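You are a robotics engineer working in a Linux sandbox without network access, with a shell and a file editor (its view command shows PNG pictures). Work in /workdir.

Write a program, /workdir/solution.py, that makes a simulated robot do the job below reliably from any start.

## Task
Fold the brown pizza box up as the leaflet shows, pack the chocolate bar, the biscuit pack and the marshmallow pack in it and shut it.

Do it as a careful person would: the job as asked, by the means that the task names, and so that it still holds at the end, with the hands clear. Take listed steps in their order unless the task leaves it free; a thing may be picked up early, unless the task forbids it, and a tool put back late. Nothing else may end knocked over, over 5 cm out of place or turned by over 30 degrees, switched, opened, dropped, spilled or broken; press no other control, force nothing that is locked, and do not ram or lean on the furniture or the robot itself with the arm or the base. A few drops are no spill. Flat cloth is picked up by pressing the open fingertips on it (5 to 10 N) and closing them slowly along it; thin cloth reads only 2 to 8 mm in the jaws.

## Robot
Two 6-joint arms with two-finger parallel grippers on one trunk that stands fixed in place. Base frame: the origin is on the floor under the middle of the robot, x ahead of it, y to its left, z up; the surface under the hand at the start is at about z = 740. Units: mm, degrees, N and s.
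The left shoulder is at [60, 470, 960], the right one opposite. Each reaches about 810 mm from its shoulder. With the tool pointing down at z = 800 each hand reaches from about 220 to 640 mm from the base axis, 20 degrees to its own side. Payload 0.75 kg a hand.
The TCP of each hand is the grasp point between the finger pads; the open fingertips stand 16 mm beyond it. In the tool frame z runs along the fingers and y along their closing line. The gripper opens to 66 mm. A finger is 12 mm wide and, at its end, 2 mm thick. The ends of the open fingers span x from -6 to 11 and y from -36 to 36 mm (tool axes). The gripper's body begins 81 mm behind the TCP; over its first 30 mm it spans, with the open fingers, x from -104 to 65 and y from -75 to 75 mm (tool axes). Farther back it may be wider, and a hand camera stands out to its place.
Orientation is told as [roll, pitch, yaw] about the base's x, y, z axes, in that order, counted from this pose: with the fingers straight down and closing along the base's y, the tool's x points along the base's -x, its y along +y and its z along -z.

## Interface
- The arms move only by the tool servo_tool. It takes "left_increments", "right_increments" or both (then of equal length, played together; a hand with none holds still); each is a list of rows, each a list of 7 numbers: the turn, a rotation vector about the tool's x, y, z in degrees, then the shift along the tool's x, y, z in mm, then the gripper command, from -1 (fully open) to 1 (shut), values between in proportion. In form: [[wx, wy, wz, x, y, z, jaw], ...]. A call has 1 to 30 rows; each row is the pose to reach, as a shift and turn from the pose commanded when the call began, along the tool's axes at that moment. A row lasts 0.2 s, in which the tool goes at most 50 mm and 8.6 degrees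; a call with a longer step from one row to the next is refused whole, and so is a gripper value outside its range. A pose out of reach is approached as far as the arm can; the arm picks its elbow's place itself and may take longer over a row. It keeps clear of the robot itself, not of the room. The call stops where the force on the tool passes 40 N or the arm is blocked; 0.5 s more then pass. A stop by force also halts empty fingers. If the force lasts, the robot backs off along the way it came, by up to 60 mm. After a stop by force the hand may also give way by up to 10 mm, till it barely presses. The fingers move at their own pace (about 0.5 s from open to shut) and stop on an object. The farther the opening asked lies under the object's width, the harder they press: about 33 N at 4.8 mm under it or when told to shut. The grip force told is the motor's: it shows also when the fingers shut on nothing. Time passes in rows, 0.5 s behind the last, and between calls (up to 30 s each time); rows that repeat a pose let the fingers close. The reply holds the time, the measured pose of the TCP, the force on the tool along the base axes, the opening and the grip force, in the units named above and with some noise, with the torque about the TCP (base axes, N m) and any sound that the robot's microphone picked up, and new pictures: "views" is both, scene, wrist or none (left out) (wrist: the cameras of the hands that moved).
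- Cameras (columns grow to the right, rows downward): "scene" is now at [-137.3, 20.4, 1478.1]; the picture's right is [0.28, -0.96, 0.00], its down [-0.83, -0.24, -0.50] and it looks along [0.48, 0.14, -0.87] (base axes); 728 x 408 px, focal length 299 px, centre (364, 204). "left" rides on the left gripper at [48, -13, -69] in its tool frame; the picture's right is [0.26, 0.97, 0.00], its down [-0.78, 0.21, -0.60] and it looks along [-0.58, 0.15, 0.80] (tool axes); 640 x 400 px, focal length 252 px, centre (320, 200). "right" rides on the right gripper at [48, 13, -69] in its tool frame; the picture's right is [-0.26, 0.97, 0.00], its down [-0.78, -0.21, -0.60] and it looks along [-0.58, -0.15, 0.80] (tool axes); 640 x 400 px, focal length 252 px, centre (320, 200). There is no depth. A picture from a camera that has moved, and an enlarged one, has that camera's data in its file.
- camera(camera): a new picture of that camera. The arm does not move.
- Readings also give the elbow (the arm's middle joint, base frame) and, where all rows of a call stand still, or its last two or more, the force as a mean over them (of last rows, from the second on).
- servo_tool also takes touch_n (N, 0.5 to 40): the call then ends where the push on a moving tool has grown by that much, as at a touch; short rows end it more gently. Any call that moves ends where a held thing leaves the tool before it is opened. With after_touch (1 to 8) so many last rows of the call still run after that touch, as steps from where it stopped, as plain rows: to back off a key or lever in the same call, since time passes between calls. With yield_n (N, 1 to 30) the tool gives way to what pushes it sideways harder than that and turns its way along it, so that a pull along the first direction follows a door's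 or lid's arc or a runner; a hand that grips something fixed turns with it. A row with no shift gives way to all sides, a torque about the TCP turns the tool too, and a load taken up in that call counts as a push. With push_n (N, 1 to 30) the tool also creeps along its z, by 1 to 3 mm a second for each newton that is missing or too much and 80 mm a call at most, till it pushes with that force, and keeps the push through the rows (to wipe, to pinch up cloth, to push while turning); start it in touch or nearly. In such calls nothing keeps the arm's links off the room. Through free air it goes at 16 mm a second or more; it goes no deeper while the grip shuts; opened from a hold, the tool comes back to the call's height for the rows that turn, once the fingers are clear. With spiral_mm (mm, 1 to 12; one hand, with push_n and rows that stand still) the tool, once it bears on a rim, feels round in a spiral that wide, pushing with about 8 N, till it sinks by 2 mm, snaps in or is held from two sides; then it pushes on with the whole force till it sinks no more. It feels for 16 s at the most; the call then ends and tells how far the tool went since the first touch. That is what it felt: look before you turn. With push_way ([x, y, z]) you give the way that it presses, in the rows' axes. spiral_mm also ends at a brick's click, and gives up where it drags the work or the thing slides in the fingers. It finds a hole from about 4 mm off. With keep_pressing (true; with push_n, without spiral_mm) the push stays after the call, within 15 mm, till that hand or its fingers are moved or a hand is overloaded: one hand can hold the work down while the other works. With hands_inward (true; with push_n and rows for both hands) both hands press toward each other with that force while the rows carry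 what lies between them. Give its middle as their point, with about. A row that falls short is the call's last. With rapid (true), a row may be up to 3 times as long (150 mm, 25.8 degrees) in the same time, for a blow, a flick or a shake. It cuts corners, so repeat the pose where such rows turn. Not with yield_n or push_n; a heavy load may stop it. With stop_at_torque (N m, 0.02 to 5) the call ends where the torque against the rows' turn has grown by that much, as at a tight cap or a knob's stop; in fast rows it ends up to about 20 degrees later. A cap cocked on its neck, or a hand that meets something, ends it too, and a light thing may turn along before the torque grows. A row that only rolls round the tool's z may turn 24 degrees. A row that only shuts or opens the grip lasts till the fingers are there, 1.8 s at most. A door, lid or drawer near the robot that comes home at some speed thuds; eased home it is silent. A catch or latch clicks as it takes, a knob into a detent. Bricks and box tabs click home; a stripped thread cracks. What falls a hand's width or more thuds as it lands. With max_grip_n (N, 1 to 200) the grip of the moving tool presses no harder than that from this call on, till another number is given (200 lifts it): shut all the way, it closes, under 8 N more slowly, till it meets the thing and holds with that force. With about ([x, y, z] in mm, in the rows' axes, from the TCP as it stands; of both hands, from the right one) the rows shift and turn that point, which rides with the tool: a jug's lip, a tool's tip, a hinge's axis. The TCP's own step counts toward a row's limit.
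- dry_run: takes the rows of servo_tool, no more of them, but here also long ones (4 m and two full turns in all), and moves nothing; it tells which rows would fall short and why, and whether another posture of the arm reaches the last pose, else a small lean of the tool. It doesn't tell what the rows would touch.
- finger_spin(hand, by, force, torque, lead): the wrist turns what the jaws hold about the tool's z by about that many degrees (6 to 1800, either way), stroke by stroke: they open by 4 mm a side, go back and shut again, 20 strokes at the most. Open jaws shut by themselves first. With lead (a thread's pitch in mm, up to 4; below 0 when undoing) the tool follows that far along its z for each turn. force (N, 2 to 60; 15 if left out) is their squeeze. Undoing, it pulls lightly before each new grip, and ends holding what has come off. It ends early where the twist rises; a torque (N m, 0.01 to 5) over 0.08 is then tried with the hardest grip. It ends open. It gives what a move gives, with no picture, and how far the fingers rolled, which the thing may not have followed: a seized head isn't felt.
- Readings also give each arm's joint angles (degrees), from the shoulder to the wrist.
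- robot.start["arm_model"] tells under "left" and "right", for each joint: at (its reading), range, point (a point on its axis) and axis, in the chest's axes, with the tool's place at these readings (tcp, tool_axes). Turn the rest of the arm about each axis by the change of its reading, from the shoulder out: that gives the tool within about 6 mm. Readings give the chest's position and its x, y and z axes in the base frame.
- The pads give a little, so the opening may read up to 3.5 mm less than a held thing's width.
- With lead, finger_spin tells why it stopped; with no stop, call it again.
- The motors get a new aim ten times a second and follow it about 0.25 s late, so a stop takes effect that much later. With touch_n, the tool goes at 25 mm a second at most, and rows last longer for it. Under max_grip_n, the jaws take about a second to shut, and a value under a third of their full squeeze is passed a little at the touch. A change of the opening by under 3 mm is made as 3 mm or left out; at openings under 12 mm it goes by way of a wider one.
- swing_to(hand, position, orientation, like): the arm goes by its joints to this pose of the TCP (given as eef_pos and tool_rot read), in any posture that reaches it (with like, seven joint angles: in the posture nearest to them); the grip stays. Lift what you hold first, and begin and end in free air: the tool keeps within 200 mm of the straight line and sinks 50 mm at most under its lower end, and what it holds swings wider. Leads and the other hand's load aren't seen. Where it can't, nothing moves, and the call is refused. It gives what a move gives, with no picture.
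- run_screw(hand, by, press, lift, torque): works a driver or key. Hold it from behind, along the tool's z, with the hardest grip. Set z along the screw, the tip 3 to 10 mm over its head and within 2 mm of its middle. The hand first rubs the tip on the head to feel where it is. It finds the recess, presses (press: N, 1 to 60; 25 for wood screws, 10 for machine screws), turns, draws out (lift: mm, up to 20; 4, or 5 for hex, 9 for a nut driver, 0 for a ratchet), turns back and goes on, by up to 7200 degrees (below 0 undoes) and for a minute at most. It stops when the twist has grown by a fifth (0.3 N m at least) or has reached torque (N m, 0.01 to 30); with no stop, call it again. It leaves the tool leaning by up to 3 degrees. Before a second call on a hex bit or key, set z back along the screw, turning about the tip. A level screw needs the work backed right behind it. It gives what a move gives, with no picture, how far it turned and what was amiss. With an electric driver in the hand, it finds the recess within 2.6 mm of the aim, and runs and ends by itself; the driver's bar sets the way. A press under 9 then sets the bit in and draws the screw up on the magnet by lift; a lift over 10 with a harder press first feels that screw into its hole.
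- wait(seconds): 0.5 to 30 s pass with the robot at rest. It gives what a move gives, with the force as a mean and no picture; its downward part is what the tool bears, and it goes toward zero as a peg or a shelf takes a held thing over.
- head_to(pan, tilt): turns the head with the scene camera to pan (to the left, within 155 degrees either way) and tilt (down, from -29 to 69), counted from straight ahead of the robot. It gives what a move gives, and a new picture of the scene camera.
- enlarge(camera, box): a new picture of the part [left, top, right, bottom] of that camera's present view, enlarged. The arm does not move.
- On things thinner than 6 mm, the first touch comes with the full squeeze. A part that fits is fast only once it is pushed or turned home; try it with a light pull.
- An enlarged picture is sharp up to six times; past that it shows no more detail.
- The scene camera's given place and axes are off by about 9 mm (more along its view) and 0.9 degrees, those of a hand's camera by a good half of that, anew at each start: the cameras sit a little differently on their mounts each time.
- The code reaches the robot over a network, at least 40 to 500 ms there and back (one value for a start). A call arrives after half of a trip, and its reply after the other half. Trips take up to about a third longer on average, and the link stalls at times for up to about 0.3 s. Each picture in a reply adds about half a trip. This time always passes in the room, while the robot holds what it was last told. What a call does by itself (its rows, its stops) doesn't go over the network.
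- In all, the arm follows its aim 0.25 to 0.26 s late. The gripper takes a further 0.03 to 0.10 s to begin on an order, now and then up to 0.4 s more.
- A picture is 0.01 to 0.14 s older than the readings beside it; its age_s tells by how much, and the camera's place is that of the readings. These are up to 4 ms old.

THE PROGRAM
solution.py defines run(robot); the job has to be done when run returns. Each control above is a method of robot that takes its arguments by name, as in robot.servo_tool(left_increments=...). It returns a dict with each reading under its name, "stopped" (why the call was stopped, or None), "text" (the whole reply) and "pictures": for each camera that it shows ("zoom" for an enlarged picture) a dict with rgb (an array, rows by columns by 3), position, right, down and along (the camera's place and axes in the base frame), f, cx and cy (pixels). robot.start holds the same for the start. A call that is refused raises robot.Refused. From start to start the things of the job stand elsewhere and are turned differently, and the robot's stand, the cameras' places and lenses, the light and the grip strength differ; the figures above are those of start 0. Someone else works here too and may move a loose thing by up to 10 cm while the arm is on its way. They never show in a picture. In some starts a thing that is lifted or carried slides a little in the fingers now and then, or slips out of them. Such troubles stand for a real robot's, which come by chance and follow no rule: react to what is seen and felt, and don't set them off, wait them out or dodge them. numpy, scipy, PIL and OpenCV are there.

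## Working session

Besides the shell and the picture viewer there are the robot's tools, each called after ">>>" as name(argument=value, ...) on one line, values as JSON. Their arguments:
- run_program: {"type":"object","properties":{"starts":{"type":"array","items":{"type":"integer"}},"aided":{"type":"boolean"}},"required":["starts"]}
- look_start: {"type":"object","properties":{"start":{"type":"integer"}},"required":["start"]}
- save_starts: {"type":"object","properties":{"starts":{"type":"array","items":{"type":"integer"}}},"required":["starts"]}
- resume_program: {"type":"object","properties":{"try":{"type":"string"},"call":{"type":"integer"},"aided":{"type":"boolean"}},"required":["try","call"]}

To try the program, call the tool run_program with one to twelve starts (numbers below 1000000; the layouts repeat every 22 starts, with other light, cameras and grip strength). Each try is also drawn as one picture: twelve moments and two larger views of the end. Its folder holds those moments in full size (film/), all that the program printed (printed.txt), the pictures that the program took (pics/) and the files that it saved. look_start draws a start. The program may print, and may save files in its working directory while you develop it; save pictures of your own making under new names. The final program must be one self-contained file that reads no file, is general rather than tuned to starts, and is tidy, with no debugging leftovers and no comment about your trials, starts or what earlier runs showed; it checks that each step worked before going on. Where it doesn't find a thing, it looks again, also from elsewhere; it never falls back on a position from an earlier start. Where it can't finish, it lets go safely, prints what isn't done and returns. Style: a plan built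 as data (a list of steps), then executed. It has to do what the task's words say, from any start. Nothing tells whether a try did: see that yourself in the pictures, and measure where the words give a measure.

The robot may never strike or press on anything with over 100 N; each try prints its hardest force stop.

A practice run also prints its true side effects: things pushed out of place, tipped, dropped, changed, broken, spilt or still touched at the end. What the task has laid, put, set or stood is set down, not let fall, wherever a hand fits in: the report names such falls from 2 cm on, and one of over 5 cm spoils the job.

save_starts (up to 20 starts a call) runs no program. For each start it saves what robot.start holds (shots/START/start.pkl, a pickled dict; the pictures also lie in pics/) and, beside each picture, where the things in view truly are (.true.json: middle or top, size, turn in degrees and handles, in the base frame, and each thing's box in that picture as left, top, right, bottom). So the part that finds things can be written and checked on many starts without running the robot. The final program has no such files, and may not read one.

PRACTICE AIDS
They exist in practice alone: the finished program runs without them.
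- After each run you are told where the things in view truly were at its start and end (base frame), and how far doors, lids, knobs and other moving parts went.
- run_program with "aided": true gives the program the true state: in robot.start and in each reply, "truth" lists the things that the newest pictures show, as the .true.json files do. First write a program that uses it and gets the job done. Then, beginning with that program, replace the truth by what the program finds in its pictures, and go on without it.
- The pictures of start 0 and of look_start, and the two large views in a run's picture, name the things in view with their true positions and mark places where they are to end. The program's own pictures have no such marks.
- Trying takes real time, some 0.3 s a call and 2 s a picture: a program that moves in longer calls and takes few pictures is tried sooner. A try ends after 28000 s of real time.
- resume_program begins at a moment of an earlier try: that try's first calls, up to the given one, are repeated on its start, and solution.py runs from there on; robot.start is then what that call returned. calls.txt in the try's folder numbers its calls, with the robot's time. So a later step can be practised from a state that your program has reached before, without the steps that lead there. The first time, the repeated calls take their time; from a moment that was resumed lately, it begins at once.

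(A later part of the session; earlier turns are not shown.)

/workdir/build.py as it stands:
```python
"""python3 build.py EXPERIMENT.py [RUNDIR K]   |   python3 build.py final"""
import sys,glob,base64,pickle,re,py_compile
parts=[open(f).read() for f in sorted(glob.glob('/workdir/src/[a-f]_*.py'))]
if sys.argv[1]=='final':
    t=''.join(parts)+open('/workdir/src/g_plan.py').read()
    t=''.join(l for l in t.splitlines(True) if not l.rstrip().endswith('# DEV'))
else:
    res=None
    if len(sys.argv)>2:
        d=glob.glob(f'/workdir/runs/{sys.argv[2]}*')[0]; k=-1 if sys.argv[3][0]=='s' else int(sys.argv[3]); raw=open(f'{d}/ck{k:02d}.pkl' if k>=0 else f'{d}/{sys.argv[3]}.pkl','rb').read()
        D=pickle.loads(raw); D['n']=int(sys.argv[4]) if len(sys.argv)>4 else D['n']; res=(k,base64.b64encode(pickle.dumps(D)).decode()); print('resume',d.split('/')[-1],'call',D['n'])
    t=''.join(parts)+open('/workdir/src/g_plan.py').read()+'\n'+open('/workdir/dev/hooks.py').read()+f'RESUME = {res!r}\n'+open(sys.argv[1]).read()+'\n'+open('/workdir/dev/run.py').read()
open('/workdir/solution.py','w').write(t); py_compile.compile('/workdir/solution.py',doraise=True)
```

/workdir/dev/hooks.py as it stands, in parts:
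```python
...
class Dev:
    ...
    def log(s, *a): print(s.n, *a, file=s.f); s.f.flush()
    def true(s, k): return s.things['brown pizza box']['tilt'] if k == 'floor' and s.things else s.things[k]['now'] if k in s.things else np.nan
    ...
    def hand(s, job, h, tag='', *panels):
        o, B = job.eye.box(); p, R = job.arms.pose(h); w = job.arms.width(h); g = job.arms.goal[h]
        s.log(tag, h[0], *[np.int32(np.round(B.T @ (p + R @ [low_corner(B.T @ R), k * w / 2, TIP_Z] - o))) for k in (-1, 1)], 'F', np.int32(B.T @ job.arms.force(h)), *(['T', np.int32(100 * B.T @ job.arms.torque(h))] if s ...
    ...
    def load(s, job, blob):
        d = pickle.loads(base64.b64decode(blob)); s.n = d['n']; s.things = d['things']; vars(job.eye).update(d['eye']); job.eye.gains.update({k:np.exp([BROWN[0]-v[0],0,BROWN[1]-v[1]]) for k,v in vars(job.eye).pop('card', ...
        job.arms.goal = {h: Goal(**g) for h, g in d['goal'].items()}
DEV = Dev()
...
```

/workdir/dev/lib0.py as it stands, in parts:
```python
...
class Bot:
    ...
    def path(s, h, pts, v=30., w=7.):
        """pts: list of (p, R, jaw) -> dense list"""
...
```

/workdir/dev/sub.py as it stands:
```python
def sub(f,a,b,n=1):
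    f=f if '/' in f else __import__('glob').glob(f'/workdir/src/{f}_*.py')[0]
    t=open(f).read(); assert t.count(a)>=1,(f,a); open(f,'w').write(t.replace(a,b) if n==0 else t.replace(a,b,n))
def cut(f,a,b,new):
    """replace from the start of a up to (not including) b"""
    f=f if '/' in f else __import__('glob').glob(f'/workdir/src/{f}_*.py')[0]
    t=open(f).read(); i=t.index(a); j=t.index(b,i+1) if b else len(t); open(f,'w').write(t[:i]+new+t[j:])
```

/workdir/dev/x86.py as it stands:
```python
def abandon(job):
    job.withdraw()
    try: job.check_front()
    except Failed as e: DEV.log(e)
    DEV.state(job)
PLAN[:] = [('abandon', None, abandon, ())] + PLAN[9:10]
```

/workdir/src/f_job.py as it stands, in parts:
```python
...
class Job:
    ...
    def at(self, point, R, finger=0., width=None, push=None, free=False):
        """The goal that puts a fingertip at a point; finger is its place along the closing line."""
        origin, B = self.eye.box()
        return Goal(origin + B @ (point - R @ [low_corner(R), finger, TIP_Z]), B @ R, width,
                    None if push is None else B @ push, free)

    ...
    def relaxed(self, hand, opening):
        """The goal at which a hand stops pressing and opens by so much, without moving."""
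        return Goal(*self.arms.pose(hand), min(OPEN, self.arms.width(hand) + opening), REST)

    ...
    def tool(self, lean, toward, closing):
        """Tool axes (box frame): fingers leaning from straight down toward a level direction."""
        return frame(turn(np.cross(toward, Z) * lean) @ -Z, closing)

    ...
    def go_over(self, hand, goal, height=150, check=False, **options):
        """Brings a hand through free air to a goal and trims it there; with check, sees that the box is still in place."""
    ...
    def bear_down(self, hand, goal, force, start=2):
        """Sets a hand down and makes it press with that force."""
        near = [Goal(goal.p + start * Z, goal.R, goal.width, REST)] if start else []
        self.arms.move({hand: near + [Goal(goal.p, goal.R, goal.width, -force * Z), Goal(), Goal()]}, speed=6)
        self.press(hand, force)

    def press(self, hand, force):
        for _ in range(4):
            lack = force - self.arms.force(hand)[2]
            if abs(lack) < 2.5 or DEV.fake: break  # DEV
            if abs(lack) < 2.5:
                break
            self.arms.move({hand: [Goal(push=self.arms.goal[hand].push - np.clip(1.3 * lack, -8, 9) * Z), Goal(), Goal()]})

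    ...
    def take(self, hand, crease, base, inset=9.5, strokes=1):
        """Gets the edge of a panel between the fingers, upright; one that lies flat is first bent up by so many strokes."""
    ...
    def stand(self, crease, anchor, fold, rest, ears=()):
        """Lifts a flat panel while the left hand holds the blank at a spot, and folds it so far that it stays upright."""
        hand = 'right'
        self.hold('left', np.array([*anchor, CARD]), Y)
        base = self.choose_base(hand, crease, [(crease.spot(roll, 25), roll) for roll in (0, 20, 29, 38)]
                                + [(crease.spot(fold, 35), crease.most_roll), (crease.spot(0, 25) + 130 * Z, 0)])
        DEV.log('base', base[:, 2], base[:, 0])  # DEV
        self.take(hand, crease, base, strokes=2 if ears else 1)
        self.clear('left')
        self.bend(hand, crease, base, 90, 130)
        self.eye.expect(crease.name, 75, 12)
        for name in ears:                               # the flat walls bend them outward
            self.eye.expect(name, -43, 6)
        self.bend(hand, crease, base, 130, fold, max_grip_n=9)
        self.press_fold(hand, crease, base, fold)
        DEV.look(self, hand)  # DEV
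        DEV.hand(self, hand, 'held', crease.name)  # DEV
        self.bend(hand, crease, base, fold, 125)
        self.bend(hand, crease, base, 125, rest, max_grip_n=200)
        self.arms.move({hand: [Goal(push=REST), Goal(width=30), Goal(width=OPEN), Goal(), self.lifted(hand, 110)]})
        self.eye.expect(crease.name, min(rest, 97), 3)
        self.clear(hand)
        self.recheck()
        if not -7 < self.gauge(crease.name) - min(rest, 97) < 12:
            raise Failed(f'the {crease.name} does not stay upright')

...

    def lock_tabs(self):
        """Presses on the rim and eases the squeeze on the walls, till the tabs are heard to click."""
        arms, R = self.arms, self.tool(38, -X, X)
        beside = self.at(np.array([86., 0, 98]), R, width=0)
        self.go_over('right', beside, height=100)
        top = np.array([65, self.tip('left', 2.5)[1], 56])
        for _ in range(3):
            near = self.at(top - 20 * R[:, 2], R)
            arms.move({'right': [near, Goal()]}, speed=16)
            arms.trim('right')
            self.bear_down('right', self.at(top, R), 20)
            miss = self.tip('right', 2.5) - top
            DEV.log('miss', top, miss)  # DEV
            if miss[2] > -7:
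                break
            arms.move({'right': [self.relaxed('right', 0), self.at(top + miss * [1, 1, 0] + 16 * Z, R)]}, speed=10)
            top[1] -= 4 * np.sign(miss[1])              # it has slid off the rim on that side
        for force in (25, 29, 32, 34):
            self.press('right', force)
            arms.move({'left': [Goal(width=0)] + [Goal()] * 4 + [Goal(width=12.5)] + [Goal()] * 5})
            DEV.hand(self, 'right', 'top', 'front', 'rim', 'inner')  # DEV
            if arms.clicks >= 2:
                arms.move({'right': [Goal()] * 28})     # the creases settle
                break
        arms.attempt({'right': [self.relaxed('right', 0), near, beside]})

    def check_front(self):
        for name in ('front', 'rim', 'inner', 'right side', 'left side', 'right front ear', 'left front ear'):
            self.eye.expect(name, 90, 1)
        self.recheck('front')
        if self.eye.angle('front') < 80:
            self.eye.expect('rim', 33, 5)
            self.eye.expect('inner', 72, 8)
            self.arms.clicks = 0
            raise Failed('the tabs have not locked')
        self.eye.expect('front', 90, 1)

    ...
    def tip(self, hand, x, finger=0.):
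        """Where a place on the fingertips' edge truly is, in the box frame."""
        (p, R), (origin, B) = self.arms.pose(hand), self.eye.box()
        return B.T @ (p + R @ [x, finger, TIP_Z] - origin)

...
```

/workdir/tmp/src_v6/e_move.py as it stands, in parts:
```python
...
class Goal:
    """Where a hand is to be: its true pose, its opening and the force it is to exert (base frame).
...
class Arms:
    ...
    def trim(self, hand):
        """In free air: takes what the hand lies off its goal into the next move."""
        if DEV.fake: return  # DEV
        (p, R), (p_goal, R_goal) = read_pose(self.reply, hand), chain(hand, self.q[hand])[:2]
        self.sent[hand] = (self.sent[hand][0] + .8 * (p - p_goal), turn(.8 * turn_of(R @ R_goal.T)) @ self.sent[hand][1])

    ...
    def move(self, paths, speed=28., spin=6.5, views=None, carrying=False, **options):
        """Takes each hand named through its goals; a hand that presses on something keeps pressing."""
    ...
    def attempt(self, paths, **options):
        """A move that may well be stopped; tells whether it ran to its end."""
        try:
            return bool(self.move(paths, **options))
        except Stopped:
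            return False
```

>>> resume_program(try="084_start35", call=343, aided=true)

```text
start 35: the program ran to its end; ended at 1045 s after 92 calls; force stops 0; side effects: none; picture: runs/087_start35/film.png
truly, at the start (base frame, mm): brown pizza box middle [470.0, -28.0, 741.0], turned -162.0 degrees; chocolate bar middle [381.0, 236.0, 748.0], turned -177.0 degrees; brown pizza box inside top [471.0, -30.0, 743.0], turned -162.0 degrees; biscuit pack middle [485.0, 260.0, 751.0], turned -92.0 degrees; marshmallow pack middle [606.0, 256.0, 751.0], turned -36.0 degrees; brown pizza box right side middle [359.0, -64.0, 741.0], turned to 0.0 degrees (shut 90.0, open 0.0); brown pizza box right front ear middle [321.0, 53.0, 741.0], turned to -0.0 degrees (shut 90.0, open 0.0); brown pizza box right back ear middle [396.0, -180.0, 741.0], turned to 0.0 degrees (shut 90.0, open 0.0); brown pizza box front wall middle [433.0, 88.0, 741.0], turned to -0.0 degrees (shut 90.0, open 0.0); brown pizza box wall top middle [424.0, 116.0, 741.0], turned to 0.0 degrees (shut 90.0, open 0.0); brown pizza box back wall middle [508.0, -144.0, 741.0], turned to -0.0 degrees (shut 90.0, open 0.0); brown pizza box inner wall middle [415.0, 143.0, 741.0], turned to 0.0 degrees (shut 90.0, open 0.0); brown pizza box left side middle [582.0, 8.0, 741.0], turned to 0.0 degrees (shut 90.0, open 0.0); brown pizza box left front ear middle [544.0, 125.0, 741.0], turned to -0.0 degrees (shut 90.0, open 0.0); brown pizza box right lid wing middle [443.0, -292.0, 741.0], turned to 0.0 degrees (shut 90.0, open 0.0); brown pizza box left back ear middle [619.0, -108.0, 741.0], turned to 0.0 degrees (shut 90.0, open 0.0)
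truly, at the end (base frame, mm): brown pizza box middle [426.0, -42.0, 742.0], turned 177.0 degrees; chocolate bar middle [381.0, 236.0, 748.0], turned -177.0 degrees; brown pizza box inside top [426.0, -43.0, 743.0], turned 177.0 degrees; biscuit pack middle [485.0, 260.0, 751.0], turned -92.0 degrees; marshmallow pack middle [606.0, 256.0, 751.0], turned -36.0 degrees; brown pizza box lid flap middle [407.0, -393.0, 742.0], turned to 0.1 degrees (shut 90.0, open 0.0); brown pizza box right lid wing middle [306.0, -278.0, 742.0], turned to 0.2 degrees (shut 90.0, open 0.0); brown pizza box lid middle [413.0, -280.0, 741.0], turned to 0.0 degrees (shut 90.0, open 0.0); brown pizza box right back ear middle [359.0, -134.0, 766.0], turned to 85.4 degrees (shut 90.0, open 0.0); brown pizza box wall top middle [433.0, 86.0, 785.0], turned to 39.5 degrees (shut 90.0, open 0.0); brown pizza box left lid wing middle [520.0, -290.0, 742.0], turned to 0.1 degrees (shut 90.0, open 0.0); brown pizza box back wall middle [420.0, -164.0, 742.0], turned to -0.0 degrees (shut 90.0, open 0.0); brown pizza box inner wall middle [432.0, 62.0, 796.0], turned to 72.1 degrees (shut 90.0, open 0.0); brown pizza box right front ear middle [370.0, 56.0, 766.0], turned to 88.5 degrees (shut 90.0, open 0.0); brown pizza box front wall middle [432.0, 71.0, 762.0], turned to 52.3 degrees (shut 90.0, open 0.0); brown pizza box left back ear middle [483.0, -141.0, 766.0], turned to 84.9 degrees (shut 90.0, open 0.0)
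truly, parts that move: brown pizza box right side turns from 90 (shut) to 0 (open) degrees: 0 at the start, 0 to 91.8 on the way, 91.7 at the end; brown pizza box right front ear turns from 90 (shut) to 0 (open) degrees: -0 at the start, -0 to 90 on the way, 88.5 at the end; brown pizza box right back ear turns from 90 (shut) to 0 (open) degrees: 0 at the start, 0 to 86.2 on the way, 85.4 at the end; brown pizza box front wall turns from 90 (shut) to 0 (open) degrees: -0 at the start, -0 to 90.7 on the way, 52.3 at the end; brown pizza box wall top turns from 90 (shut) to 0 (open) degrees: 0 at the start, 0 to 70.1 on the way, 39.5 at the end; brown pizza box back wall turns from 90 (shut) to 0 (open) degrees: -0 at the start, -0.8 to 1.4 on the way, -0 at the end; brown pizza box inner wall turns from 90 (shut) to 0 (open) degrees: 0 at the start, 0 to 124.7 on the way, 72.1 at the end; brown pizza box left side turns from 90 (shut) to 0 (open) degrees: 0 at the start, 0 to 91.9 on the way, 91.7 at the end
roll the inner wall over and lock its tabs: the tabs have not locked
roll the inner wall over and lock its tabs: the tabs have not locked
roll the inner wall over and lock its tabs: the tabs have not locked
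```

```bash
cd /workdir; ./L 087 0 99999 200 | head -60
```

```text
344 == 0 abandon t 787.2
348 the tabs have not locked
348 box [411.5 -56.7 180.1] 0.9 [414.0, -56.0, 742.0] 180.0 0 front 50~1/51 rim 33~5/29 inner 72~8/72 rbe 84~2/85 lbe 85~1/85
348 ck0 box [411.5 -56.7 180.1] 0.9 [414.0, -56.0, 742.0] 180.0 0 front 50~1/51 rim 33~5/29 inner 72~8/72 rbe 84~2/85 lbe 85~1/85
348 == 1 roll the inner wall over and lock its tabs t 799.8
353 hold [0. -6.2 -7.9] r [34 128 1] [-32 128 1] F [-4 -4 18] w 65.9 g 0.5
356 backed l [-58 -55 61] [-58 -98 46] F [4 -8 1] w 45.2 g 1.0 front 82.5 rim 28.6 inner 72.5 rfe 89.2 rs 90.2 lfe 90.0 ls 90.1
357 over l [-54 -63 44] [-54 -99 31] F [5 -6 13] w 38.7 g 20.4 front 77.1 rim 11.6 inner 111.6 rfe 88.9 rs 90.2 lfe 90.0 ls 90.2
359 shut l [-51 -85 18] [-52 -93 18] F [4 -4 0] w 8.1 g 32.8 front 90.6 rim 57.6 inner 121.7 rfe 89.9 rs 90.2 lfe 90.0 ls 91.5
364 miss [65. -93.7 56. ] [-0.7 1.1 2.6]
366 top r [68 -87 47] [68 -87 47] F [-2 -3 18] w 0.0 g 25.4 front 89.8 rim 61.6 inner 112.6
369 top r [68 -87 47] [68 -87 47] F [-2 -3 30] w 0.0 g 25.2 front 90.0 rim 57.7 inner 116.0
370 top r [68 -87 47] [68 -87 47] F [-2 -3 29] w 0.0 g 25.3 front 90.1 rim 57.4 inner 117.1
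372 top r [68 -87 47] [68 -87 47] F [-4 -8 36] w 0.0 g 25.6 front 90.2 rim 56.2 inner 118.2
376 TROUBLE perform roll_inner check_front Failed: the tabs have not locked
376 exc l [143 -399 242] [122 -462 242] F [-4 1 2] w 66.0 g 0.0
376 exc r [104 351 290] [104 351 290] F [-3 -2 0] w 0.0 g 25.8
376 box [415.5 -54.8 177.9] 0.78 [418.0, -54.0, 742.0] 178.0 0 front 52~1/52 rim 33~5/35 inner 72~8/72 rbe 84~2/85 lbe 85~1/85
383 hold [0. -6.2 -7.9] r [34 126 1] [-32 126 1] F [-5 -4 19] w 65.9 g 0.1
386 backed l [-59 -57 59] [-59 -100 43] F [5 -7 2] w 45.2 g 0.9 front 81.4 rim 34.8 inner 72.1 rfe 89.3 rs 91.4 lfe 90.0 ls 91.4
387 over l [-58 -64 45] [-58 -100 31] F [4 -3 11] w 38.7 g 20.2 front 76.8 rim 12.9 inner 110.5 rfe 89.2 rs 91.4 lfe 90.0 ls 91.5
388 STOP stopped in row 17 (left hand): the held thing left the tool; the commanded pose is now the measured one
390 shut l [-54 -85 22] [-54 -93 21] F [-3 4 -1] w 7.9 g 33.4 front 90.6 rim 57.4 inner 121.9 rfe 90.0 rs 91.4 lfe 90.0 ls 91.8
394 miss [65. -92.9 56. ] [1.5 -1.1 4.1]
396 top r [67 -93 59] [67 -93 59] F [0 0 22] w 0.0 g 22.4 front 89.9 rim 69.4 inner 105.7
398 top r [67 -93 59] [67 -93 59] F [0 1 28] w 0.0 g 22.6 front 89.8 rim 69.7 inner 108.6
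400 top r [67 -93 59] [67 -93 59] F [0 -5 32] w 0.0 g 22.4 front 89.8 rim 69.8 inner 108.6
401 top r [67 -93 59] [67 -93 59] F [0 -5 32] w 0.0 g 23.0 front 89.8 rim 69.7 inner 108.7
405 TROUBLE perform roll_inner check_front Failed: the tabs have not locked
405 exc l [154 -395 240] [134 -458 239] F [-3 1 1] w 66.0 g 0.1
405 exc r [106 355 289] [106 355 289] F [-4 -2 2] w 0.0 g 23.0
405 box [418.4 -51.1 177.3] 0.8 [421.0, -50.0, 742.0] 177.0 0 front 53~1/52 rim 33~5/40 inner 72~8/72 rbe 84~2/85 lbe 85~1/85
412 hold [0. -6.2 -7.9] r [33 127 1] [-33 127 1] F [-2 -3 19] w 65.8 g 0.5
415 backed l [-56 -57 63] [-56 -100 47] F [6 -6 0] w 45.2 g 0.8 front 82.8 rim 39.6 inner 72.1 rfe 89.4 rs 91.7 lfe 90.0 ls 91.7
416 over l [-55 -65 46] [-55 -102 32] F [2 0 13] w 38.4 g 17.5 front 75.8 rim 17.1 inner 106.1 rfe 89.2 rs 91.7 lfe 90.0 ls 91.7
418 shut l [-51 -86 20] [-51 -94 20] F [4 -2 0] w 8.1 g 33.1 front 90.6 rim 55.4 inner 123.6 rfe 90.0 rs 91.7 lfe 90.0 ls 91.9
423 miss [65. -97.2 56. ] [2.5 -1.3 4.1]
425 top r [68 -98 60] [68 -98 60] F [0 0 22] w 0.0 g 25.5 front 90.1 rim 68.1 inner 106.6
427 top r [68 -98 59] [68 -98 59] F [-1 -4 30] w 0.0 g 25.7 front 89.8 rim 69.8 inner 108.6
428 top r [68 -98 59] [68 -98 59] F [-1 -4 30] w 0.0 g 25.6 front 89.8 rim 69.7 inner 108.6
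430 top r [68 -98 59] [68 -98 59] F [0 0 32] w 0.0 g 25.0 front 89.8 rim 69.8 inner 108.7
434 TROUBLE perform roll_inner check_front Failed: the tabs have not locked
434 exc l [157 -386 244] [137 -449 243] F [-4 0 0] w 66.0 g 0.0
434 exc r [108 363 290] [108 363 290] F [-4 -1 1] w 0.0 g 25.2
434 box [424.1 -42.8 176.8] 0.78 [426.0, -42.0, 742.0] 177.0 0 front 52~1/52 rim 33~5/40 inner 72~8/72 rbe 84~2/85 lbe 85~1/85
435 GAVE UP
435 END t 1044.8
```

```bash
cd /workdir; for d in runs/084*; do echo $d; grep -h -E " top r|heard|ck9" $d/log.txt | sed 's/  */ /g; s/\[ /[/g' | cut -c1-150; done
```

```text
runs/084_start35
351 top r [70 -87 46] [70 -87 46] F [-2 -6 25] w 0.0 g 25.4 front 90.3 rim 51.9 inner 120.9
353 top r [71 -86 46] [71 -86 46] F [-4 -6 27] w 0.0 g 25.2 front 90.3 rim 52.3 inner 120.7
355 top r [72 -86 46] [72 -86 46] F [-1 -7 32] w 0.0 g 25.9 front 90.3 rim 52.3 inner 120.6
356 top r [72 -86 46] [72 -86 46] F [-3 -7 32] w 0.0 g 25.4 front 90.3 rim 53.4 inner 120.0
runs/084_start37
268 top r [66 -91 58] [66 -91 58] F [0 0 24] w 0.0 g 23.4 front 90.5 rim 69.8 inner 103.2
270 TEXT ['heard: click, click']
270 top r [66 -90 56] [66 -90 56] F [-1 -1 27] w 0.0 g 24.3 front 90.5 rim 86.2 inner 94.2
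274 ck9 box [427.7 -43.4 180.3] 0.83 [425.0, -48.0, 742.0] 180.0 0 rim 90~1/85 inner 90~1/94 rbe 84~2/85 lbe 87~1/87
runs/084_start41
308 top r [67 -90 56] [67 -90 56] F [-3 -6 22] w 0.0 g 26.0 front 90.5 rim 68.6 inner 109.6
310 TEXT ['heard: click, click']
310 top r [67 -88 54] [67 -88 54] F [-3 -4 27] w 0.0 g 25.7 front 90.6 rim 87.0 inner 93.0
314 ck9 box [417.5 -48.5 180.4] 0.98 [419.0, -51.0, 742.0] 180.0 0 rim 90~1/86 rbe 82~2/83 lbe 84~1/85
runs/084_start45
277 top r [65 -88 55] [65 -88 55] F [-2 0 23] w 0.0 g 25.5 front 90.5 rim 68.8 inner 107.2
279 TEXT ['heard: click, click']
279 top r [65 -87 53] [65 -87 53] F [-3 -1 26] w 0.0 g 25.9 front 90.5 rim 86.0 inner 94.4
283 ck9 box [417.2 -51.1 180.9] 0.85 [418.0, -57.0, 742.0] 181.0 0 rim 90~1/85 inner 90~1/94 rbe 86~1/85 lbe 86~1/87
runs/084_start46
297 top r [66 -91 58] [66 -91 58] F [-1 -3 24] w 0.0 g 22.7 front 90.5 rim 70.1 inner 102.7
301 TEXT ['heard: click, click']
301 top r [66 -90 56] [66 -90 56] F [-2 -1 26] w 0.0 g 22.4 front 90.5 rim 87.6 inner 92.8
305 ck9 box [425.1 -45. 179.4] 0.91 [419.0, -44.0, 742.0] 179.0 0 rim 90~1/87 rbe 85~2/86 lbe 86~1/86
runs/084_start50
293 top r [65 -89 55] [65 -89 55] F [-4 -8 25] w 0.0 g 14.5 front 90.5 rim 68.8 inner 108.4
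295 TEXT ['heard: click, click']
295 top r [65 -88 53] [65 -88 53] F [-4 -5 24] w 0.0 g 14.6 front 90.6 rim 85.6 inner 94.4
299 ck9 box [423.7 -46.9 180.7] 0.96 [431.0, -49.0, 742.0] 181.0 0 rim 90~1/85 inner 90~1/94 rbe 83~2/84 lbe 84~1/84
runs/084_start56
312 top r [67 -92 56] [67 -92 56] F [-2 -6 25] w 0.0 g 23.6 front 90.5 rim 69.5 inner 104.0
314 TEXT ['heard: click, click']
314 top r [67 -91 55] [67 -91 55] F [-1 -1 27] w 0.0 g 23.5 front 90.5 rim 85.9 inner 94.4
318 ck9 box [415.4 -46.6 181.1] 0.91 [422.0, -45.0, 742.0] 181.0 0 rim 90~1/85 inner 90~1/94 rbe 83~2/84 lbe 85~1/85
runs/084_start60
281 top r [67 -90 55] [67 -90 55] F [-3 -8 24] w 0.0 g 25.7 front 90.5 rim 68.8 inner 108.1
283 TEXT ['heard: click, click']
283 top r [67 -89 53] [67 -89 53] F [-2 -1 25] w 0.0 g 26.4 front 90.6 rim 85.0 inner 95.4
287 ck9 box [426.7 -47.6 180.7] 0.98 [433.0, -43.0, 742.0] 181.0 0 rim 90~1/84 inner 90~1/95 rbe 83~2/84 lbe 84~1/85
runs/084_start62
283 top r [66 -90 55] [66 -90 55] F [-2 -6 26] w 0.0 g 23.5 front 90.5 rim 69.5 inner 104.2
285 TEXT ['heard: click, click']
285 top r [66 -88 54] [66 -88 54] F [-3 -4 24] w 0.0 g 23.4 front 90.6 rim 85.0 inner 95.1
289 ck9 box [423.5 -45.2 180.4] 0.94 [423.0, -48.0, 742.0] 180.0 0 rim 90~1/84 inner 90~1/95 rbe 86~2/85 lbe 86~1/86
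runs/084_start64
505 top r [65 -91 56] [65 -91 56] F [-2 -3 23] w 0.0 g 25.1 front 90.5 rim 68.7 inner 106.4
507 TEXT ['heard: click, click']
507 top r [66 -89 54] [66 -89 54] F [-4 -8 26] w 0.0 g 24.6 front 90.6 rim 87.6 inner 92.8
511 ck9 box [415.7 -41.5 181. ] 0.98 [416.0, -39.0, 742.0] 181.0 0 rim 90~1/86 rbe 85~2/85 lbe 85~1/85
runs/084_start66
314 top r [66 -92 58] [66 -92 58] F [-2 -6 26] w 0.0 g 22.3 front 90.5 rim 69.8 inner 103.4
316 TEXT ['heard: click, click']
316 top r [66 -92 56] [66 -92 56] F [-3 -5 26] w 0.0 g 21.8 front 90.5 rim 85.7 inner 94.7
320 ck9 box [417.2 -44.8 179.8] 0.95 [420.0, -43.0, 742.0] 180.0 0 rim 90~1/85 inner 90~1/94 rbe 86~2/84 lbe 85~1/84
runs/084_start73
292 top r [67 -92 57] [67 -92 57] F [0 0 24] w 0.0 g 22.9 front 90.5 rim 70.3 inner 102.1
294 TEXT ['heard: click, click']
294 top r [67 -91 56] [67 -91 56] F [-2 -4 26] w 0.0 g 22.9 front 90.5 rim 85.9 inner 94.5
298 ck9 box [424.1 -45.8 178.8] 0.94 [428.0, -45.0, 742.0] 179.0 0 rim 90~1/85 inner 90~1/94 rbe 87~2/85 lbe 85~1/85
```

```bash
cd /workdir; cat > tmp/e.py <<'EOF'
import sys; sys.path.insert(0,'/workdir/dev')
from sub import *
cut('f','''    def lock_tabs(self):''','''    def check_front(self):''','''    def lock_tabs(self):
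        """Presses on the rim and eases the squeeze on the walls, till the tabs are heard to click."""
        arms, R = self.arms, self.tool(38, -X, X)
        beside = self.at(np.array([86., 0, 98]), R, width=0)
        self.go_over('right', beside, height=100)
        top, seated = np.array([65, self.tip('left', 2.5)[1] - 1, 56]), False
        for force in (25, 28, 30, 32, 32, 34):
            if not seated:
                arms.move({'right': [self.at(top - 20 * R[:, 2], R), Goal()]}, speed=16)
                arms.trim('right')
                self.bear_down('right', self.at(top, R), 20)
            self.press('right', force)
            miss = self.tip('right', 2.5) - top
            DEV.log('miss', top, miss)  # DEV
            seated = miss[2] > -7
            if not seated:                              # it has slid off the rim
                arms.move({'right': [self.relaxed('right', 0), self.at(top + miss * [1, 1, 0] + 16 * Z, R)]}, speed=10)
                top[1] -= 4 * np.sign(miss[1])
                continue
            for width, grip in ((0, 200), (0, 5), (12.5, 200)):
                arms.move({'left': [Goal(width=width)] + [Goal()] * 5}, max_grip_n=grip)
                DEV.hand(self, 'left', 'eased', 'front', 'rim', 'inner')  # DEV
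            DEV.hand(self, 'right', 'top', 'front', 'rim', 'inner')  # DEV
            if arms.clicks >= 2:
                arms.move({'right': [Goal()] * 28})     # the creases settle
                break
        arms.attempt({'right': [self.relaxed('right', 0), self.at(top - 20 * R[:, 2], R), beside]})

''')
EOF
python3 tmp/e.py; python3 build.py dev/x86.py 084_start35 s343
```

```text
resume 084_start35 call 343
```

>>> resume_program(try="084_start35", call=343, aided=true)

```text
start 35: the program ran to its end; ended at 871 s after 30 calls; force stops 0; side effects: none; picture: runs/088_start35/film.png
truly, at the start (base frame, mm): brown pizza box middle [470.0, -28.0, 741.0], turned -162.0 degrees; chocolate bar middle [381.0, 236.0, 748.0], turned -177.0 degrees; brown pizza box inside top [471.0, -30.0, 743.0], turned -162.0 degrees; biscuit pack middle [485.0, 260.0, 751.0], turned -92.0 degrees; marshmallow pack middle [606.0, 256.0, 751.0], turned -36.0 degrees; brown pizza box right side middle [359.0, -64.0, 741.0], turned to 0.0 degrees (shut 90.0, open 0.0); brown pizza box right front ear middle [321.0, 53.0, 741.0], turned to -0.0 degrees (shut 90.0, open 0.0); brown pizza box right back ear middle [396.0, -180.0, 741.0], turned to 0.0 degrees (shut 90.0, open 0.0); brown pizza box front wall middle [433.0, 88.0, 741.0], turned to -0.0 degrees (shut 90.0, open 0.0); brown pizza box wall top middle [424.0, 116.0, 741.0], turned to 0.0 degrees (shut 90.0, open 0.0); brown pizza box back wall middle [508.0, -144.0, 741.0], turned to -0.0 degrees (shut 90.0, open 0.0); brown pizza box inner wall middle [415.0, 143.0, 741.0], turned to 0.0 degrees (shut 90.0, open 0.0); brown pizza box left side middle [582.0, 8.0, 741.0], turned to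 0.0 degrees (shut 90.0, open 0.0); brown pizza box left front ear middle [544.0, 125.0, 741.0], turned to -0.0 degrees (shut 90.0, open 0.0); brown pizza box right lid wing middle [443.0, -292.0, 741.0], turned to 0.0 degrees (shut 90.0, open 0.0); brown pizza box left back ear middle [619.0, -108.0, 741.0], turned to 0.0 degrees (shut 90.0, open 0.0)
truly, at the end (base frame, mm): brown pizza box middle [419.0, -54.0, 742.0], turned 180.0 degrees; chocolate bar middle [381.0, 236.0, 748.0], turned -177.0 degrees; brown pizza box inside top [419.0, -55.0, 743.0], turned 180.0 degrees; biscuit pack middle [485.0, 260.0, 751.0], turned -92.0 degrees; marshmallow pack middle [606.0, 256.0, 751.0], turned -36.0 degrees; brown pizza box right lid wing middle [310.0, -296.0, 742.0], turned to 0.1 degrees (shut 90.0, open 0.0); brown pizza box lid flap middle [416.0, -405.0, 742.0], turned to 0.1 degrees (shut 90.0, open 0.0); brown pizza box lid middle [417.0, -293.0, 741.0], turned to -0.0 degrees (shut 90.0, open 0.0); brown pizza box right back ear middle [355.0, -149.0, 766.0], turned to 85.5 degrees (shut 90.0, open 0.0); brown pizza box left lid wing middle [524.0, -297.0, 742.0], turned to 0.1 degrees (shut 90.0, open 0.0); brown pizza box back wall middle [418.0, -176.0, 741.0], turned to -0.0 degrees (shut 90.0, open 0.0); brown pizza box left back ear middle [480.0, -150.0, 766.0], turned to 85.3 degrees (shut 90.0, open 0.0); brown pizza box wall top middle [419.0, 40.0, 793.0], turned to 83.4 degrees (shut 90.0, open 0.0); brown pizza box front wall middle [419.0, 43.0, 767.0], turned to 89.5 degrees (shut 90.0, open 0.0); brown pizza box inner wall middle [419.0, 36.0, 768.0], turned to 95.7 degrees (shut 90.0, open 0.0); brown pizza box right side middle [328.0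, -53.0, 767.0], turned to 91.4 degrees (shut 90.0, open 0.0)
truly, parts that move: brown pizza box right side turns from 90 (shut) to 0 (open) degrees: 0 at the start, 0 to 91.4 on the way, 91.4 at the end; brown pizza box right front ear turns from 90 (shut) to 0 (open) degrees: -0 at the start, -0 to 90 on the way, 89.6 at the end; brown pizza box right back ear turns from 90 (shut) to 0 (open) degrees: 0 at the start, 0 to 85.6 on the way, 85.5 at the end; brown pizza box front wall turns from 90 (shut) to 0 (open) degrees: -0 at the start, -0 to 90.6 on the way, 89.5 at the end; brown pizza box wall top turns from 90 (shut) to 0 (open) degrees: 0 at the start, 0 to 84.7 on the way, 83.4 at the end; brown pizza box back wall turns from 90 (shut) to 0 (open) degrees: -0 at the start, -0.2 to 1.2 on the way, -0 at the end; brown pizza box inner wall turns from 90 (shut) to 0 (open) degrees: 0 at the start, 0 to 121.8 on the way, 95.7 at the end; brown pizza box left side turns from 90 (shut) to 0 (open) degrees: 0 at the start, 0 to 91.4 on the way, 91.4 at the end
```

```bash
cd /workdir; ./L 088 0 99999 200 | head -60
```

```text
344 == 0 abandon t 787.2
348 the tabs have not locked
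348 box [411.7 -57.1 179.9] 0.88 [414.0, -56.0, 741.0] 180.0 0 front 50~1/51 rim 33~5/28 inner 72~8/72 rbe 84~2/85 lbe 85~1/85
348 ck0 box [411.7 -57.1 179.9] 0.88 [414.0, -56.0, 741.0] 180.0 0 front 50~1/51 rim 33~5/28 inner 72~8/72 rbe 84~2/85 lbe 85~1/85
348 == 1 roll the inner wall over and lock its tabs t 799.8
353 hold [0. -6.2 -7.9] r [33 128 1] [-33 128 1] F [-3 -5 19] w 65.8 g 0.0
356 backed l [-58 -55 62] [-58 -97 46] F [5 -8 1] w 45.2 g 1.0 front 83.4 rim 28.5 inner 72.1 rfe 89.2 rs 90.2 lfe 90.0 ls 90.1
357 over l [-56 -63 44] [-56 -99 31] F [2 -2 12] w 38.2 g 17.1 front 77.8 rim 10.1 inner 113.4 rfe 89.0 rs 90.2 lfe 90.0 ls 90.2
359 shut l [-52 -85 18] [-52 -93 18] F [5 -4 0] w 8.1 g 32.8 front 90.6 rim 57.7 inner 121.7 rfe 89.9 rs 90.2 lfe 90.0 ls 91.4
365 miss [65. -94.2 56. ] [0.9 -1.1 4. ]
366 eased l [-56 -90 17] [-56 -98 17] F [0 0 2] w 8.1 g 33.3 front 90.5 rim 59.7 inner 119.7
367 eased l [-56 -89 17] [-56 -98 17] F [0 0 0] w 8.8 g 6.7 front 90.5 rim 69.1 inner 110.9
368 TEXT ['heard: click, click']
368 eased l [-55 -87 17] [-55 -100 17] F [4 -5 0] w 12.9 g 0.1 front 90.5 rim 82.4 inner 97.0
368 top r [66 -93 58] [66 -93 58] F [0 0 24] w 0.0 g 25.1 front 90.5 rim 82.4 inner 97.0
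373 ck1 box [416.3 -54.8 179.5] 0.82 [419.0, -54.0, 742.0] 180.0 0 rim 90~1/83 inner 90~1/96 rbe 84~2/86 lbe 85~1/85
373 END t 870.9
```

```bash
cd /workdir; cat > tmp/e.py <<'EOF'
import sys; sys.path.insert(0,'/workdir/dev')
from sub import *
sub('f','''                arms.move({'right': [Goal()] * 28})     # the creases settle
''','''                self.press('right', 32)
                arms.move({'right': [Goal()] * 28})     # the creases settle
                DEV.hand(self, 'right', 'home', 'front', 'rim', 'inner')  # DEV
''')
EOF
python3 tmp/e.py
for d in runs/084*; do echo "# $d"; awk '/== 12/,/== 13/' $d/log.txt | grep -E "pinched|rolled|pried|TROUBLE|STOP|bent 130" | sed 's/  */ /g; s/\[ /[/g' | sed -E 's/box.* (rw [^ ]*).*/\1/' | cut -c1-110; done
```

```text
# runs/084_start35
# runs/084_start37
404 rolled r [141 273 30] [75 273 30] F [-4 -2 -2] w 66.1 g 0.0 rw 17.8
419 rolled r [144 272 28] [78 272 28] F [-3 -2 -2] w 65.8 g 0.1 rw 29.8
420 pried rw 28~1/30
421 pinched r [93 270 30] [92 270 30] F [6 2 2] w 1.8 g 32.8 rw 89.4
425 bent 130 r [69 272 22] [67 272 21] F [0 0 1] w 1.8 g 32.8 rw 124.0
# runs/084_start41
441 rolled r [143 271 30] [77 272 31] F [-3 -1 -2] w 66.1 g 0.0 rw 13.0
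454 rolled r [145 272 27] [79 272 26] F [-4 0 -2] w 66.1 g 0.0 rw 26.5
455 pried rw 22~1/26
456 STOP stopped in row 13 (right hand): the held thing left the tool; the commanded pose is now the measured 
457 pinched r [91 273 31] [88 273 31] F [1 1 0] w 2.9 g 26.3 rw 83.7
461 bent 130 r [71 273 21] [69 273 20] F [6 2 3] w 2.0 g 23.6 rw 124.9
# runs/084_start45
415 rolled r [142 271 29] [76 271 29] F [-3 -1 -3] w 65.9 g 0.2 rw 18.0
430 rolled r [144 272 28] [78 272 28] F [-3 -2 -3] w 65.9 g 0.1 rw 30.2
431 pried rw 25~1/30
432 pinched r [87 271 33] [84 271 33] F [0 0 1] w 2.2 g 31.9 rw 87.3
436 bent 130 r [66 272 24] [65 272 23] F [4 1 1] w 1.8 g 31.9 rw 124.0
# runs/084_start46
430 rolled r [77 272 29] [143 272 29] F [-3 -2 -1] w 66.0 g 0.0 rw 17.6
431 pried rw 11~2/18
432 pinched r [87 271 33] [89 271 33] F [4 1 4] w 1.8 g 33.1 rw 88.5
436 bent 130 r [68 270 27] [69 270 28] F [5 2 9] w 1.8 g 32.9 rw 126.2
# runs/084_start50
426 rolled r [143 272 30] [78 271 30] F [-3 -1 -1] w 65.4 g 0.1 rw 17.2
427 pried rw 13~2/17
428 pinched r [92 272 31] [88 272 31] F [7 2 2] w 3.1 g 12.2 rw 84.1
432 bent 130 r [70 271 26] [68 271 25] F [3 0 9] w 2.2 g 21.2 rw 126.5
# runs/084_start56
444 rolled r [142 272 29] [77 272 29] F [-4 -1 -2] w 65.5 g 0.0 rw 17.1
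445 pried rw 12~1/17
446 pinched r [99 274 30] [96 274 30] F [9 5 1] w 3.0 g 33.1 rw 42.3
447 STOP stopped in row 8 (right hand): the held thing left the tool; the commanded pose is now the measured o
450 bent 130 r [73 273 22] [73 273 22] F [-1 0 0] w 0.0 g 25.7 rw 19.8
450 TROUBLE perform stand_wing stand bend <run_path>.Failed: the right wing has slipped from the fingers
489 rolled r [142 273 30] [76 274 30] F [-3 -2 -3] w 66.0 g 0.1 rw 32.8
490 pried rw 28~1/33
491 pinched r [95 271 31] [93 271 31] F [7 1 0] w 1.9 g 33.3 rw 89.5
495 bent 130 r [70 273 24] [68 273 23] F [5 0 1] w 1.9 g 33.1 rw 123.6
# runs/084_start60
415 rolled r [142 272 29] [77 272 29] F [-5 -2 -3] w 65.5 g 0.1 rw 12.6
429 rolled r [143 271 28] [77 271 28] F [-4 -2 -3] w 65.9 g 0.0 rw 26.0
430 pried rw 20~1/26
431 pinched r [92 272 32] [90 272 32] F [6 0 2] w 1.9 g 33.4 rw 88.5
435 bent 130 r [72 273 26] [70 273 25] F [2 0 6] w 1.7 g 33.2 rw 125.5
# runs/084_start62
416 rolled r [143 273 28] [78 273 28] F [-3 -2 -2] w 65.8 g 0.2 rw 17.7
417 pried rw 12~1/18
418 pinched r [98 274 31] [92 274 31] F [9 4 2] w 6.5 g 6.4 rw 61.5
421 STOP stopped in row 8 (right hand): the held thing left the tool; the commanded pose is now the measured o
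423 bent 130 r [70 273 20] [70 273 20] F [4 1 1] w 0.0 g 24.1 rw 30.5
423 TROUBLE perform stand_wing stand bend <run_path>.Failed: the right wing has slipped from the fingers
462 rolled r [142 272 30] [76 273 30] F [-5 -1 -2] w 66.0 g 0.0 rw 30.4
471 rolled r [146 271 26] [80 271 26] F [4 2 1] w 65.8 g 0.0 rw 30.6
486 rolled r [142 273 30] [76 273 31] F [-3 -1 -2] w 65.8 g 0.1 rw 30.4
487 pried rw 27~1/30
488 pinched r [97 272 31] [91 272 31] F [8 3 0] w 6.3 g 3.5 rw 72.1
491 bent 130 r [70 272 25] [69 272 24] F [3 0 4] w 1.9 g 31.0 rw 124.8
# runs/084_start64
631 rolled r [143 272 30] [77 273 30] F [-3 -1 -2] w 66.0 g 0.0 rw 17.1
632 pried rw 13~1/17
633 pinched r [88 271 33] [86 271 33] F [4 1 0] w 1.9 g 32.9 rw 87.6
637 bent 130 r [68 271 27] [67 271 26] F [4 0 8] w 1.9 g 33.0 rw 125.6
# runs/084_start66
459 rolled r [143 272 29] [77 272 29] F [-3 -1 -3] w 65.9 g 0.1 rw 2.2
473 rolled r [144 273 28] [78 273 28] F [-4 -1 -3] w 65.9 g 0.0 rw 18.4
474 pried rw 14~2/18
475 pinched r [90 271 32] [88 271 32] F [4 1 0] w 2.2 g 28.1 rw 87.7
479 bent 130 r [71 272 26] [69 272 25] F [6 2 8] w 2.2 g 27.6 rw 126.5
# runs/084_start73
428 rolled r [77 272 30] [143 271 30] F [-3 -2 -2] w 66.0 g 0.0 rw 17.8
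429 pried rw 11~2/18
430 pinched r [85 272 36] [87 272 36] F [4 2 10] w 2.2 g 32.7 rw 85.6
434 bent 130 r [62 272 29] [63 272 30] F [-3 0 15] w 1.9 g 33.6 rw 126.0
```

```bash
cd /workdir; cat > tmp/e.py <<'EOF'
import sys; sys.path.insert(0,'/workdir/dev')
from sub import *
sub('f','''        self.take(hand, crease, base, strokes=2 if ears else 1)''','''        self.take(hand, crease, base, strokes=2)''')
EOF
python3 tmp/e.py; cat tmp/map.py; ls shots/8 shots/8/pics; ls shots | tr '\n' ' '; python3 - <<'EOF'
import json
t=json.load(open('/workdir/shots/8/pics/000_scene.true.json'))
t=t['things'] if isinstance(t,dict) else t
for x in t:
    if 'pizza box ' not in x['name']: print(x)
EOF
```

```text
import sys; sys.path.insert(0,'/workdir/dev')
from off import *
def start(s):
    S=pickle.load(open(f'/workdir/shots/{s}/start.pkl','rb')); v=View('scene',S['pictures']['scene'],S,np.ones(3)); e=Eye()
    T=json.load(open(f'/workdir/shots/{s}/pics/000_scene.true.json')); T=T['things'] if isinstance(T,dict) else T; b=[t for t in T if t['name']=='brown pizza box'][0]
    e.x[e.BOX]=*b['centre'][:2],b['yaw']; return e,v
def draw(e,v,poses):
    im=e.table_map(v,np.uint8(255*(v.rgb/255.)**.7),0,2.).copy()
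    for (x,y,yaw),c in poses:
        for i,P in OUTLINES:
            Q=P@turn(Z*yaw)[:2,:2].T+[x,y]; cv2.polylines(im,[np.int32((Q-[100,-600])[:,::-1]/2)],True,c,1)
    return im[::-1,::-1]
if __name__=='__main__':
    e,v=start(8); sheet([draw(e,v,[(STATION,(255,0,255))]),draw(e,v,[((425,-50,162),(255,0,0))])],2,1)
shots/8:
pics
start.pkl

shots/8/pics:
000_left.json
000_left.png
000_left.true.json
000_right.json
000_right.png
000_right.true.json
000_scene.json
000_scene.png
000_scene.true.json
0 1 10 1000 1001 1002 1003 1004 1005 1006 1007 1008 1009 1010 1011 1012 1013 1014 1015 1016 1017 1018 1019 1020 1021 1022 1023 1024 1025 1026 1027 1028 1029 1030 1031 1032 1033 1034 1035 1036 1037 1038 1039 1040 1041 1042 1043 1044 1045 1046 1047 1048 1049 1050 1051 1052 1053 1054 1055 1056 1057 1058 11 12 13 14 15 16 17 18 19 2 20 21 3 4 5 56 6 7 8 9 {'name': 'brown pizza box', 'centre': [353.0, -161.0, 741.0], 'size': [183.0, 193.0, 3.0], 'yaw': 155.0, 'tilt': 0, 'foot_top_z': [740.0, 743.0], 'box': [346, 216, 410, 271]}
{'name': 'chocolate bar', 'centre': [606.0, 248.0, 748.0], 'size': [125.0, 40.0, 17.0], 'yaw': -171.0, 'tilt': 0, 'foot_top_z': [740.0, 757.0], 'box': [261, 189, 274, 215]}
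{'name': 'biscuit pack', 'centre': [466.0, 71.0, 751.0], 'size': [125.0, 42.0, 22.0], 'yaw': -35.0, 'tilt': 0, 'foot_top_z': [740.0, 762.0], 'box': [298, 208, 327, 239]}
{'name': 'marshmallow pack', 'centre': [650.0, 111.0, 751.0], 'size': [125.0, 44.0, 22.0], 'yaw': -110.0, 'tilt': 0, 'foot_top_z': [740.0, 762.0], 'box': [285, 182, 318, 197]}
```

```bash
cd /workdir; python3 tmp/map.py; python3 - <<'EOF'
import json,glob,os
for s in sorted(map(int,os.listdir('/workdir/shots'))):
    t=json.load(open(f'/workdir/shots/{s}/pics/000_scene.true.json'))
    t=t['things'] if isinstance(t,dict) else t
    if s<22 or s%22==8:
        print(s,s%22,[(x['name'][:4],[int(c) for c in x['centre'][:2]],int(x['yaw'])%360) for x in t if 'pizza box ' not in x['name']])
EOF
```

```text
0 0 [('brow', [374, -32], 157), ('choc', [315, 269], 304), ('bisc', [423, 298], 291), ('mars', [528, 350], 77)]
1 1 [('brow', [362, -20], 183), ('choc', [323, 336], 59), ('bisc', [520, 216], 3), ('mars', [592, 326], 46)]
2 2 [('brow', [416, -28], 167), ('choc', [250, 296], 286), ('bisc', [335, 285], 258), ('mars', [497, 266], 291)]
3 3 [('brow', [472, -42], 180), ('choc', [362, 315], 299), ('bisc', [511, 312], 268), ('mars', [621, 256], 51)]
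4 4 [('brow', [418, -15], 182), ('choc', [315, 324], 315), ('bisc', [441, 355], 83), ('mars', [556, 320], 75)]
5 5 [('brow', [372, -40], 157), ('choc', [275, 259], 252), ('bisc', [449, 408], 279), ('mars', [431, 251], 173)]
6 6 [('brow', [389, -4], 165), ('choc', [344, 293], 112), ('bisc', [452, 337], 275), ('mars', [551, 293], 95)]
7 7 [('brow', [466, -68], 181), ('choc', [562, 355], 2), ('bisc', [369, 295], 180), ('mars', [568, 227], 346)]
8 8 [('brow', [353, -161], 155), ('choc', [606, 248], 189), ('bisc', [466, 71], 325), ('mars', [650, 111], 250)]
9 9 [('brow', [386, -4], 172), ('choc', [321, 344], 204), ('bisc', [450, 285], 272), ('mars', [565, 338], 79)]
10 10 [('brow', [385, -90], 203), ('choc', [308, 230], 357), ('bisc', [371, 362], 207), ('mars', [451, 258], 356)]
11 11 [('brow', [438, -28], 166), ('choc', [262, 233], 286), ('bisc', [394, 261], 250), ('mars', [570, 267], 161)]
12 12 [('brow', [370, -39], 187), ('choc', [311, 282], 292), ('bisc', [531, 270], 97), ('mars', [622, 261], 256)]
13 13 [('brow', [470, -28], 198), ('choc', [381, 236], 183), ('bisc', [485, 260], 268), ('mars', [606, 256], 324)]
14 14 [('brow', [388, -53], 184), ('choc', [351, 333], 260), ('bisc', [461, 275], 245), ('mars', [577, 292], 71)]
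15 15 [('brow', [450, -85], 195), ('choc', [369, 263], 92), ('bisc', [543, 279], 253), ('mars', [685, 267], 78)]
16 16 [('brow', [392, -30], 186), ('choc', [338, 309], 274), ('bisc', [448, 266], 278), ('mars', [586, 280], 36)]
17 17 [('brow', [379, -68], 191), ('choc', [324, 289], 305), ('bisc', [474, 273], 247), ('mars', [650, 206], 102)]
18 18 [('brow', [403, -93], 165), ('choc', [339, 286], 235), ('bisc', [578, 252], 89), ('mars', [480, 368], 14)]
19 19 [('brow', [412, -27], 146), ('choc', [323, 265], 82), ('bisc', [432, 344], 312), ('mars', [599, 239], 146)]
20 20 [('brow', [461, 6], 160), ('choc', [343, 273], 281), ('bisc', [470, 279], 225), ('mars', [623, 298], 195)]
21 21 [('brow', [443, -88], 201), ('choc', [395, 243], 85), ('bisc', [465, 300], 273), ('mars', [670, 276], 84)]
1020 8 [('brow', [353, -161], 155), ('choc', [606, 248], 189), ('bisc', [466, 71], 325), ('mars', [650, 111], 250)]
1042 8 [('brow', [353, -161], 155), ('choc', [606, 248], 189), ('bisc', [466, 71], 325), ('mars', [650, 111], 250)]
```

View /workdir/tmp/a.png

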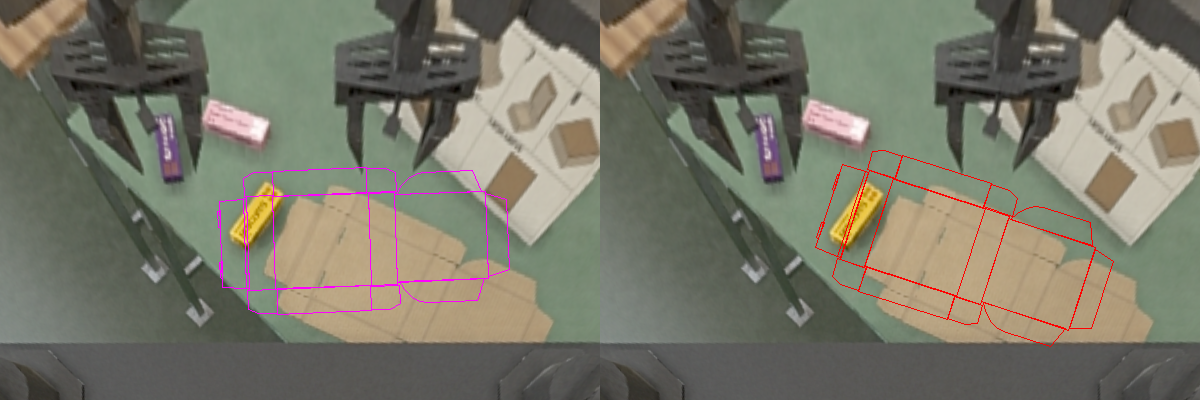

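View /workdir/shots/8/pics/000_scene.png

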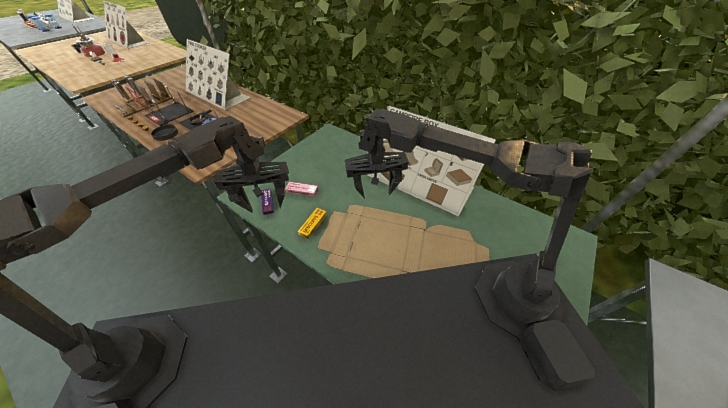

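```bash
cd /workdir; python3 build.py dev/all.py; K=1 timeout 500 python3 dev/fake2.py 3 13 2>&1 | tail -12 | cut -c1-170; python3 build.py dev/all.py; rm -rf tmp/src_v7; cp -r src tmp/src_v7
```

```text
start 3 calls 520 pics 166 s 805  
start 13 calls 520 pics 166 s 802 1r:far592 1
```

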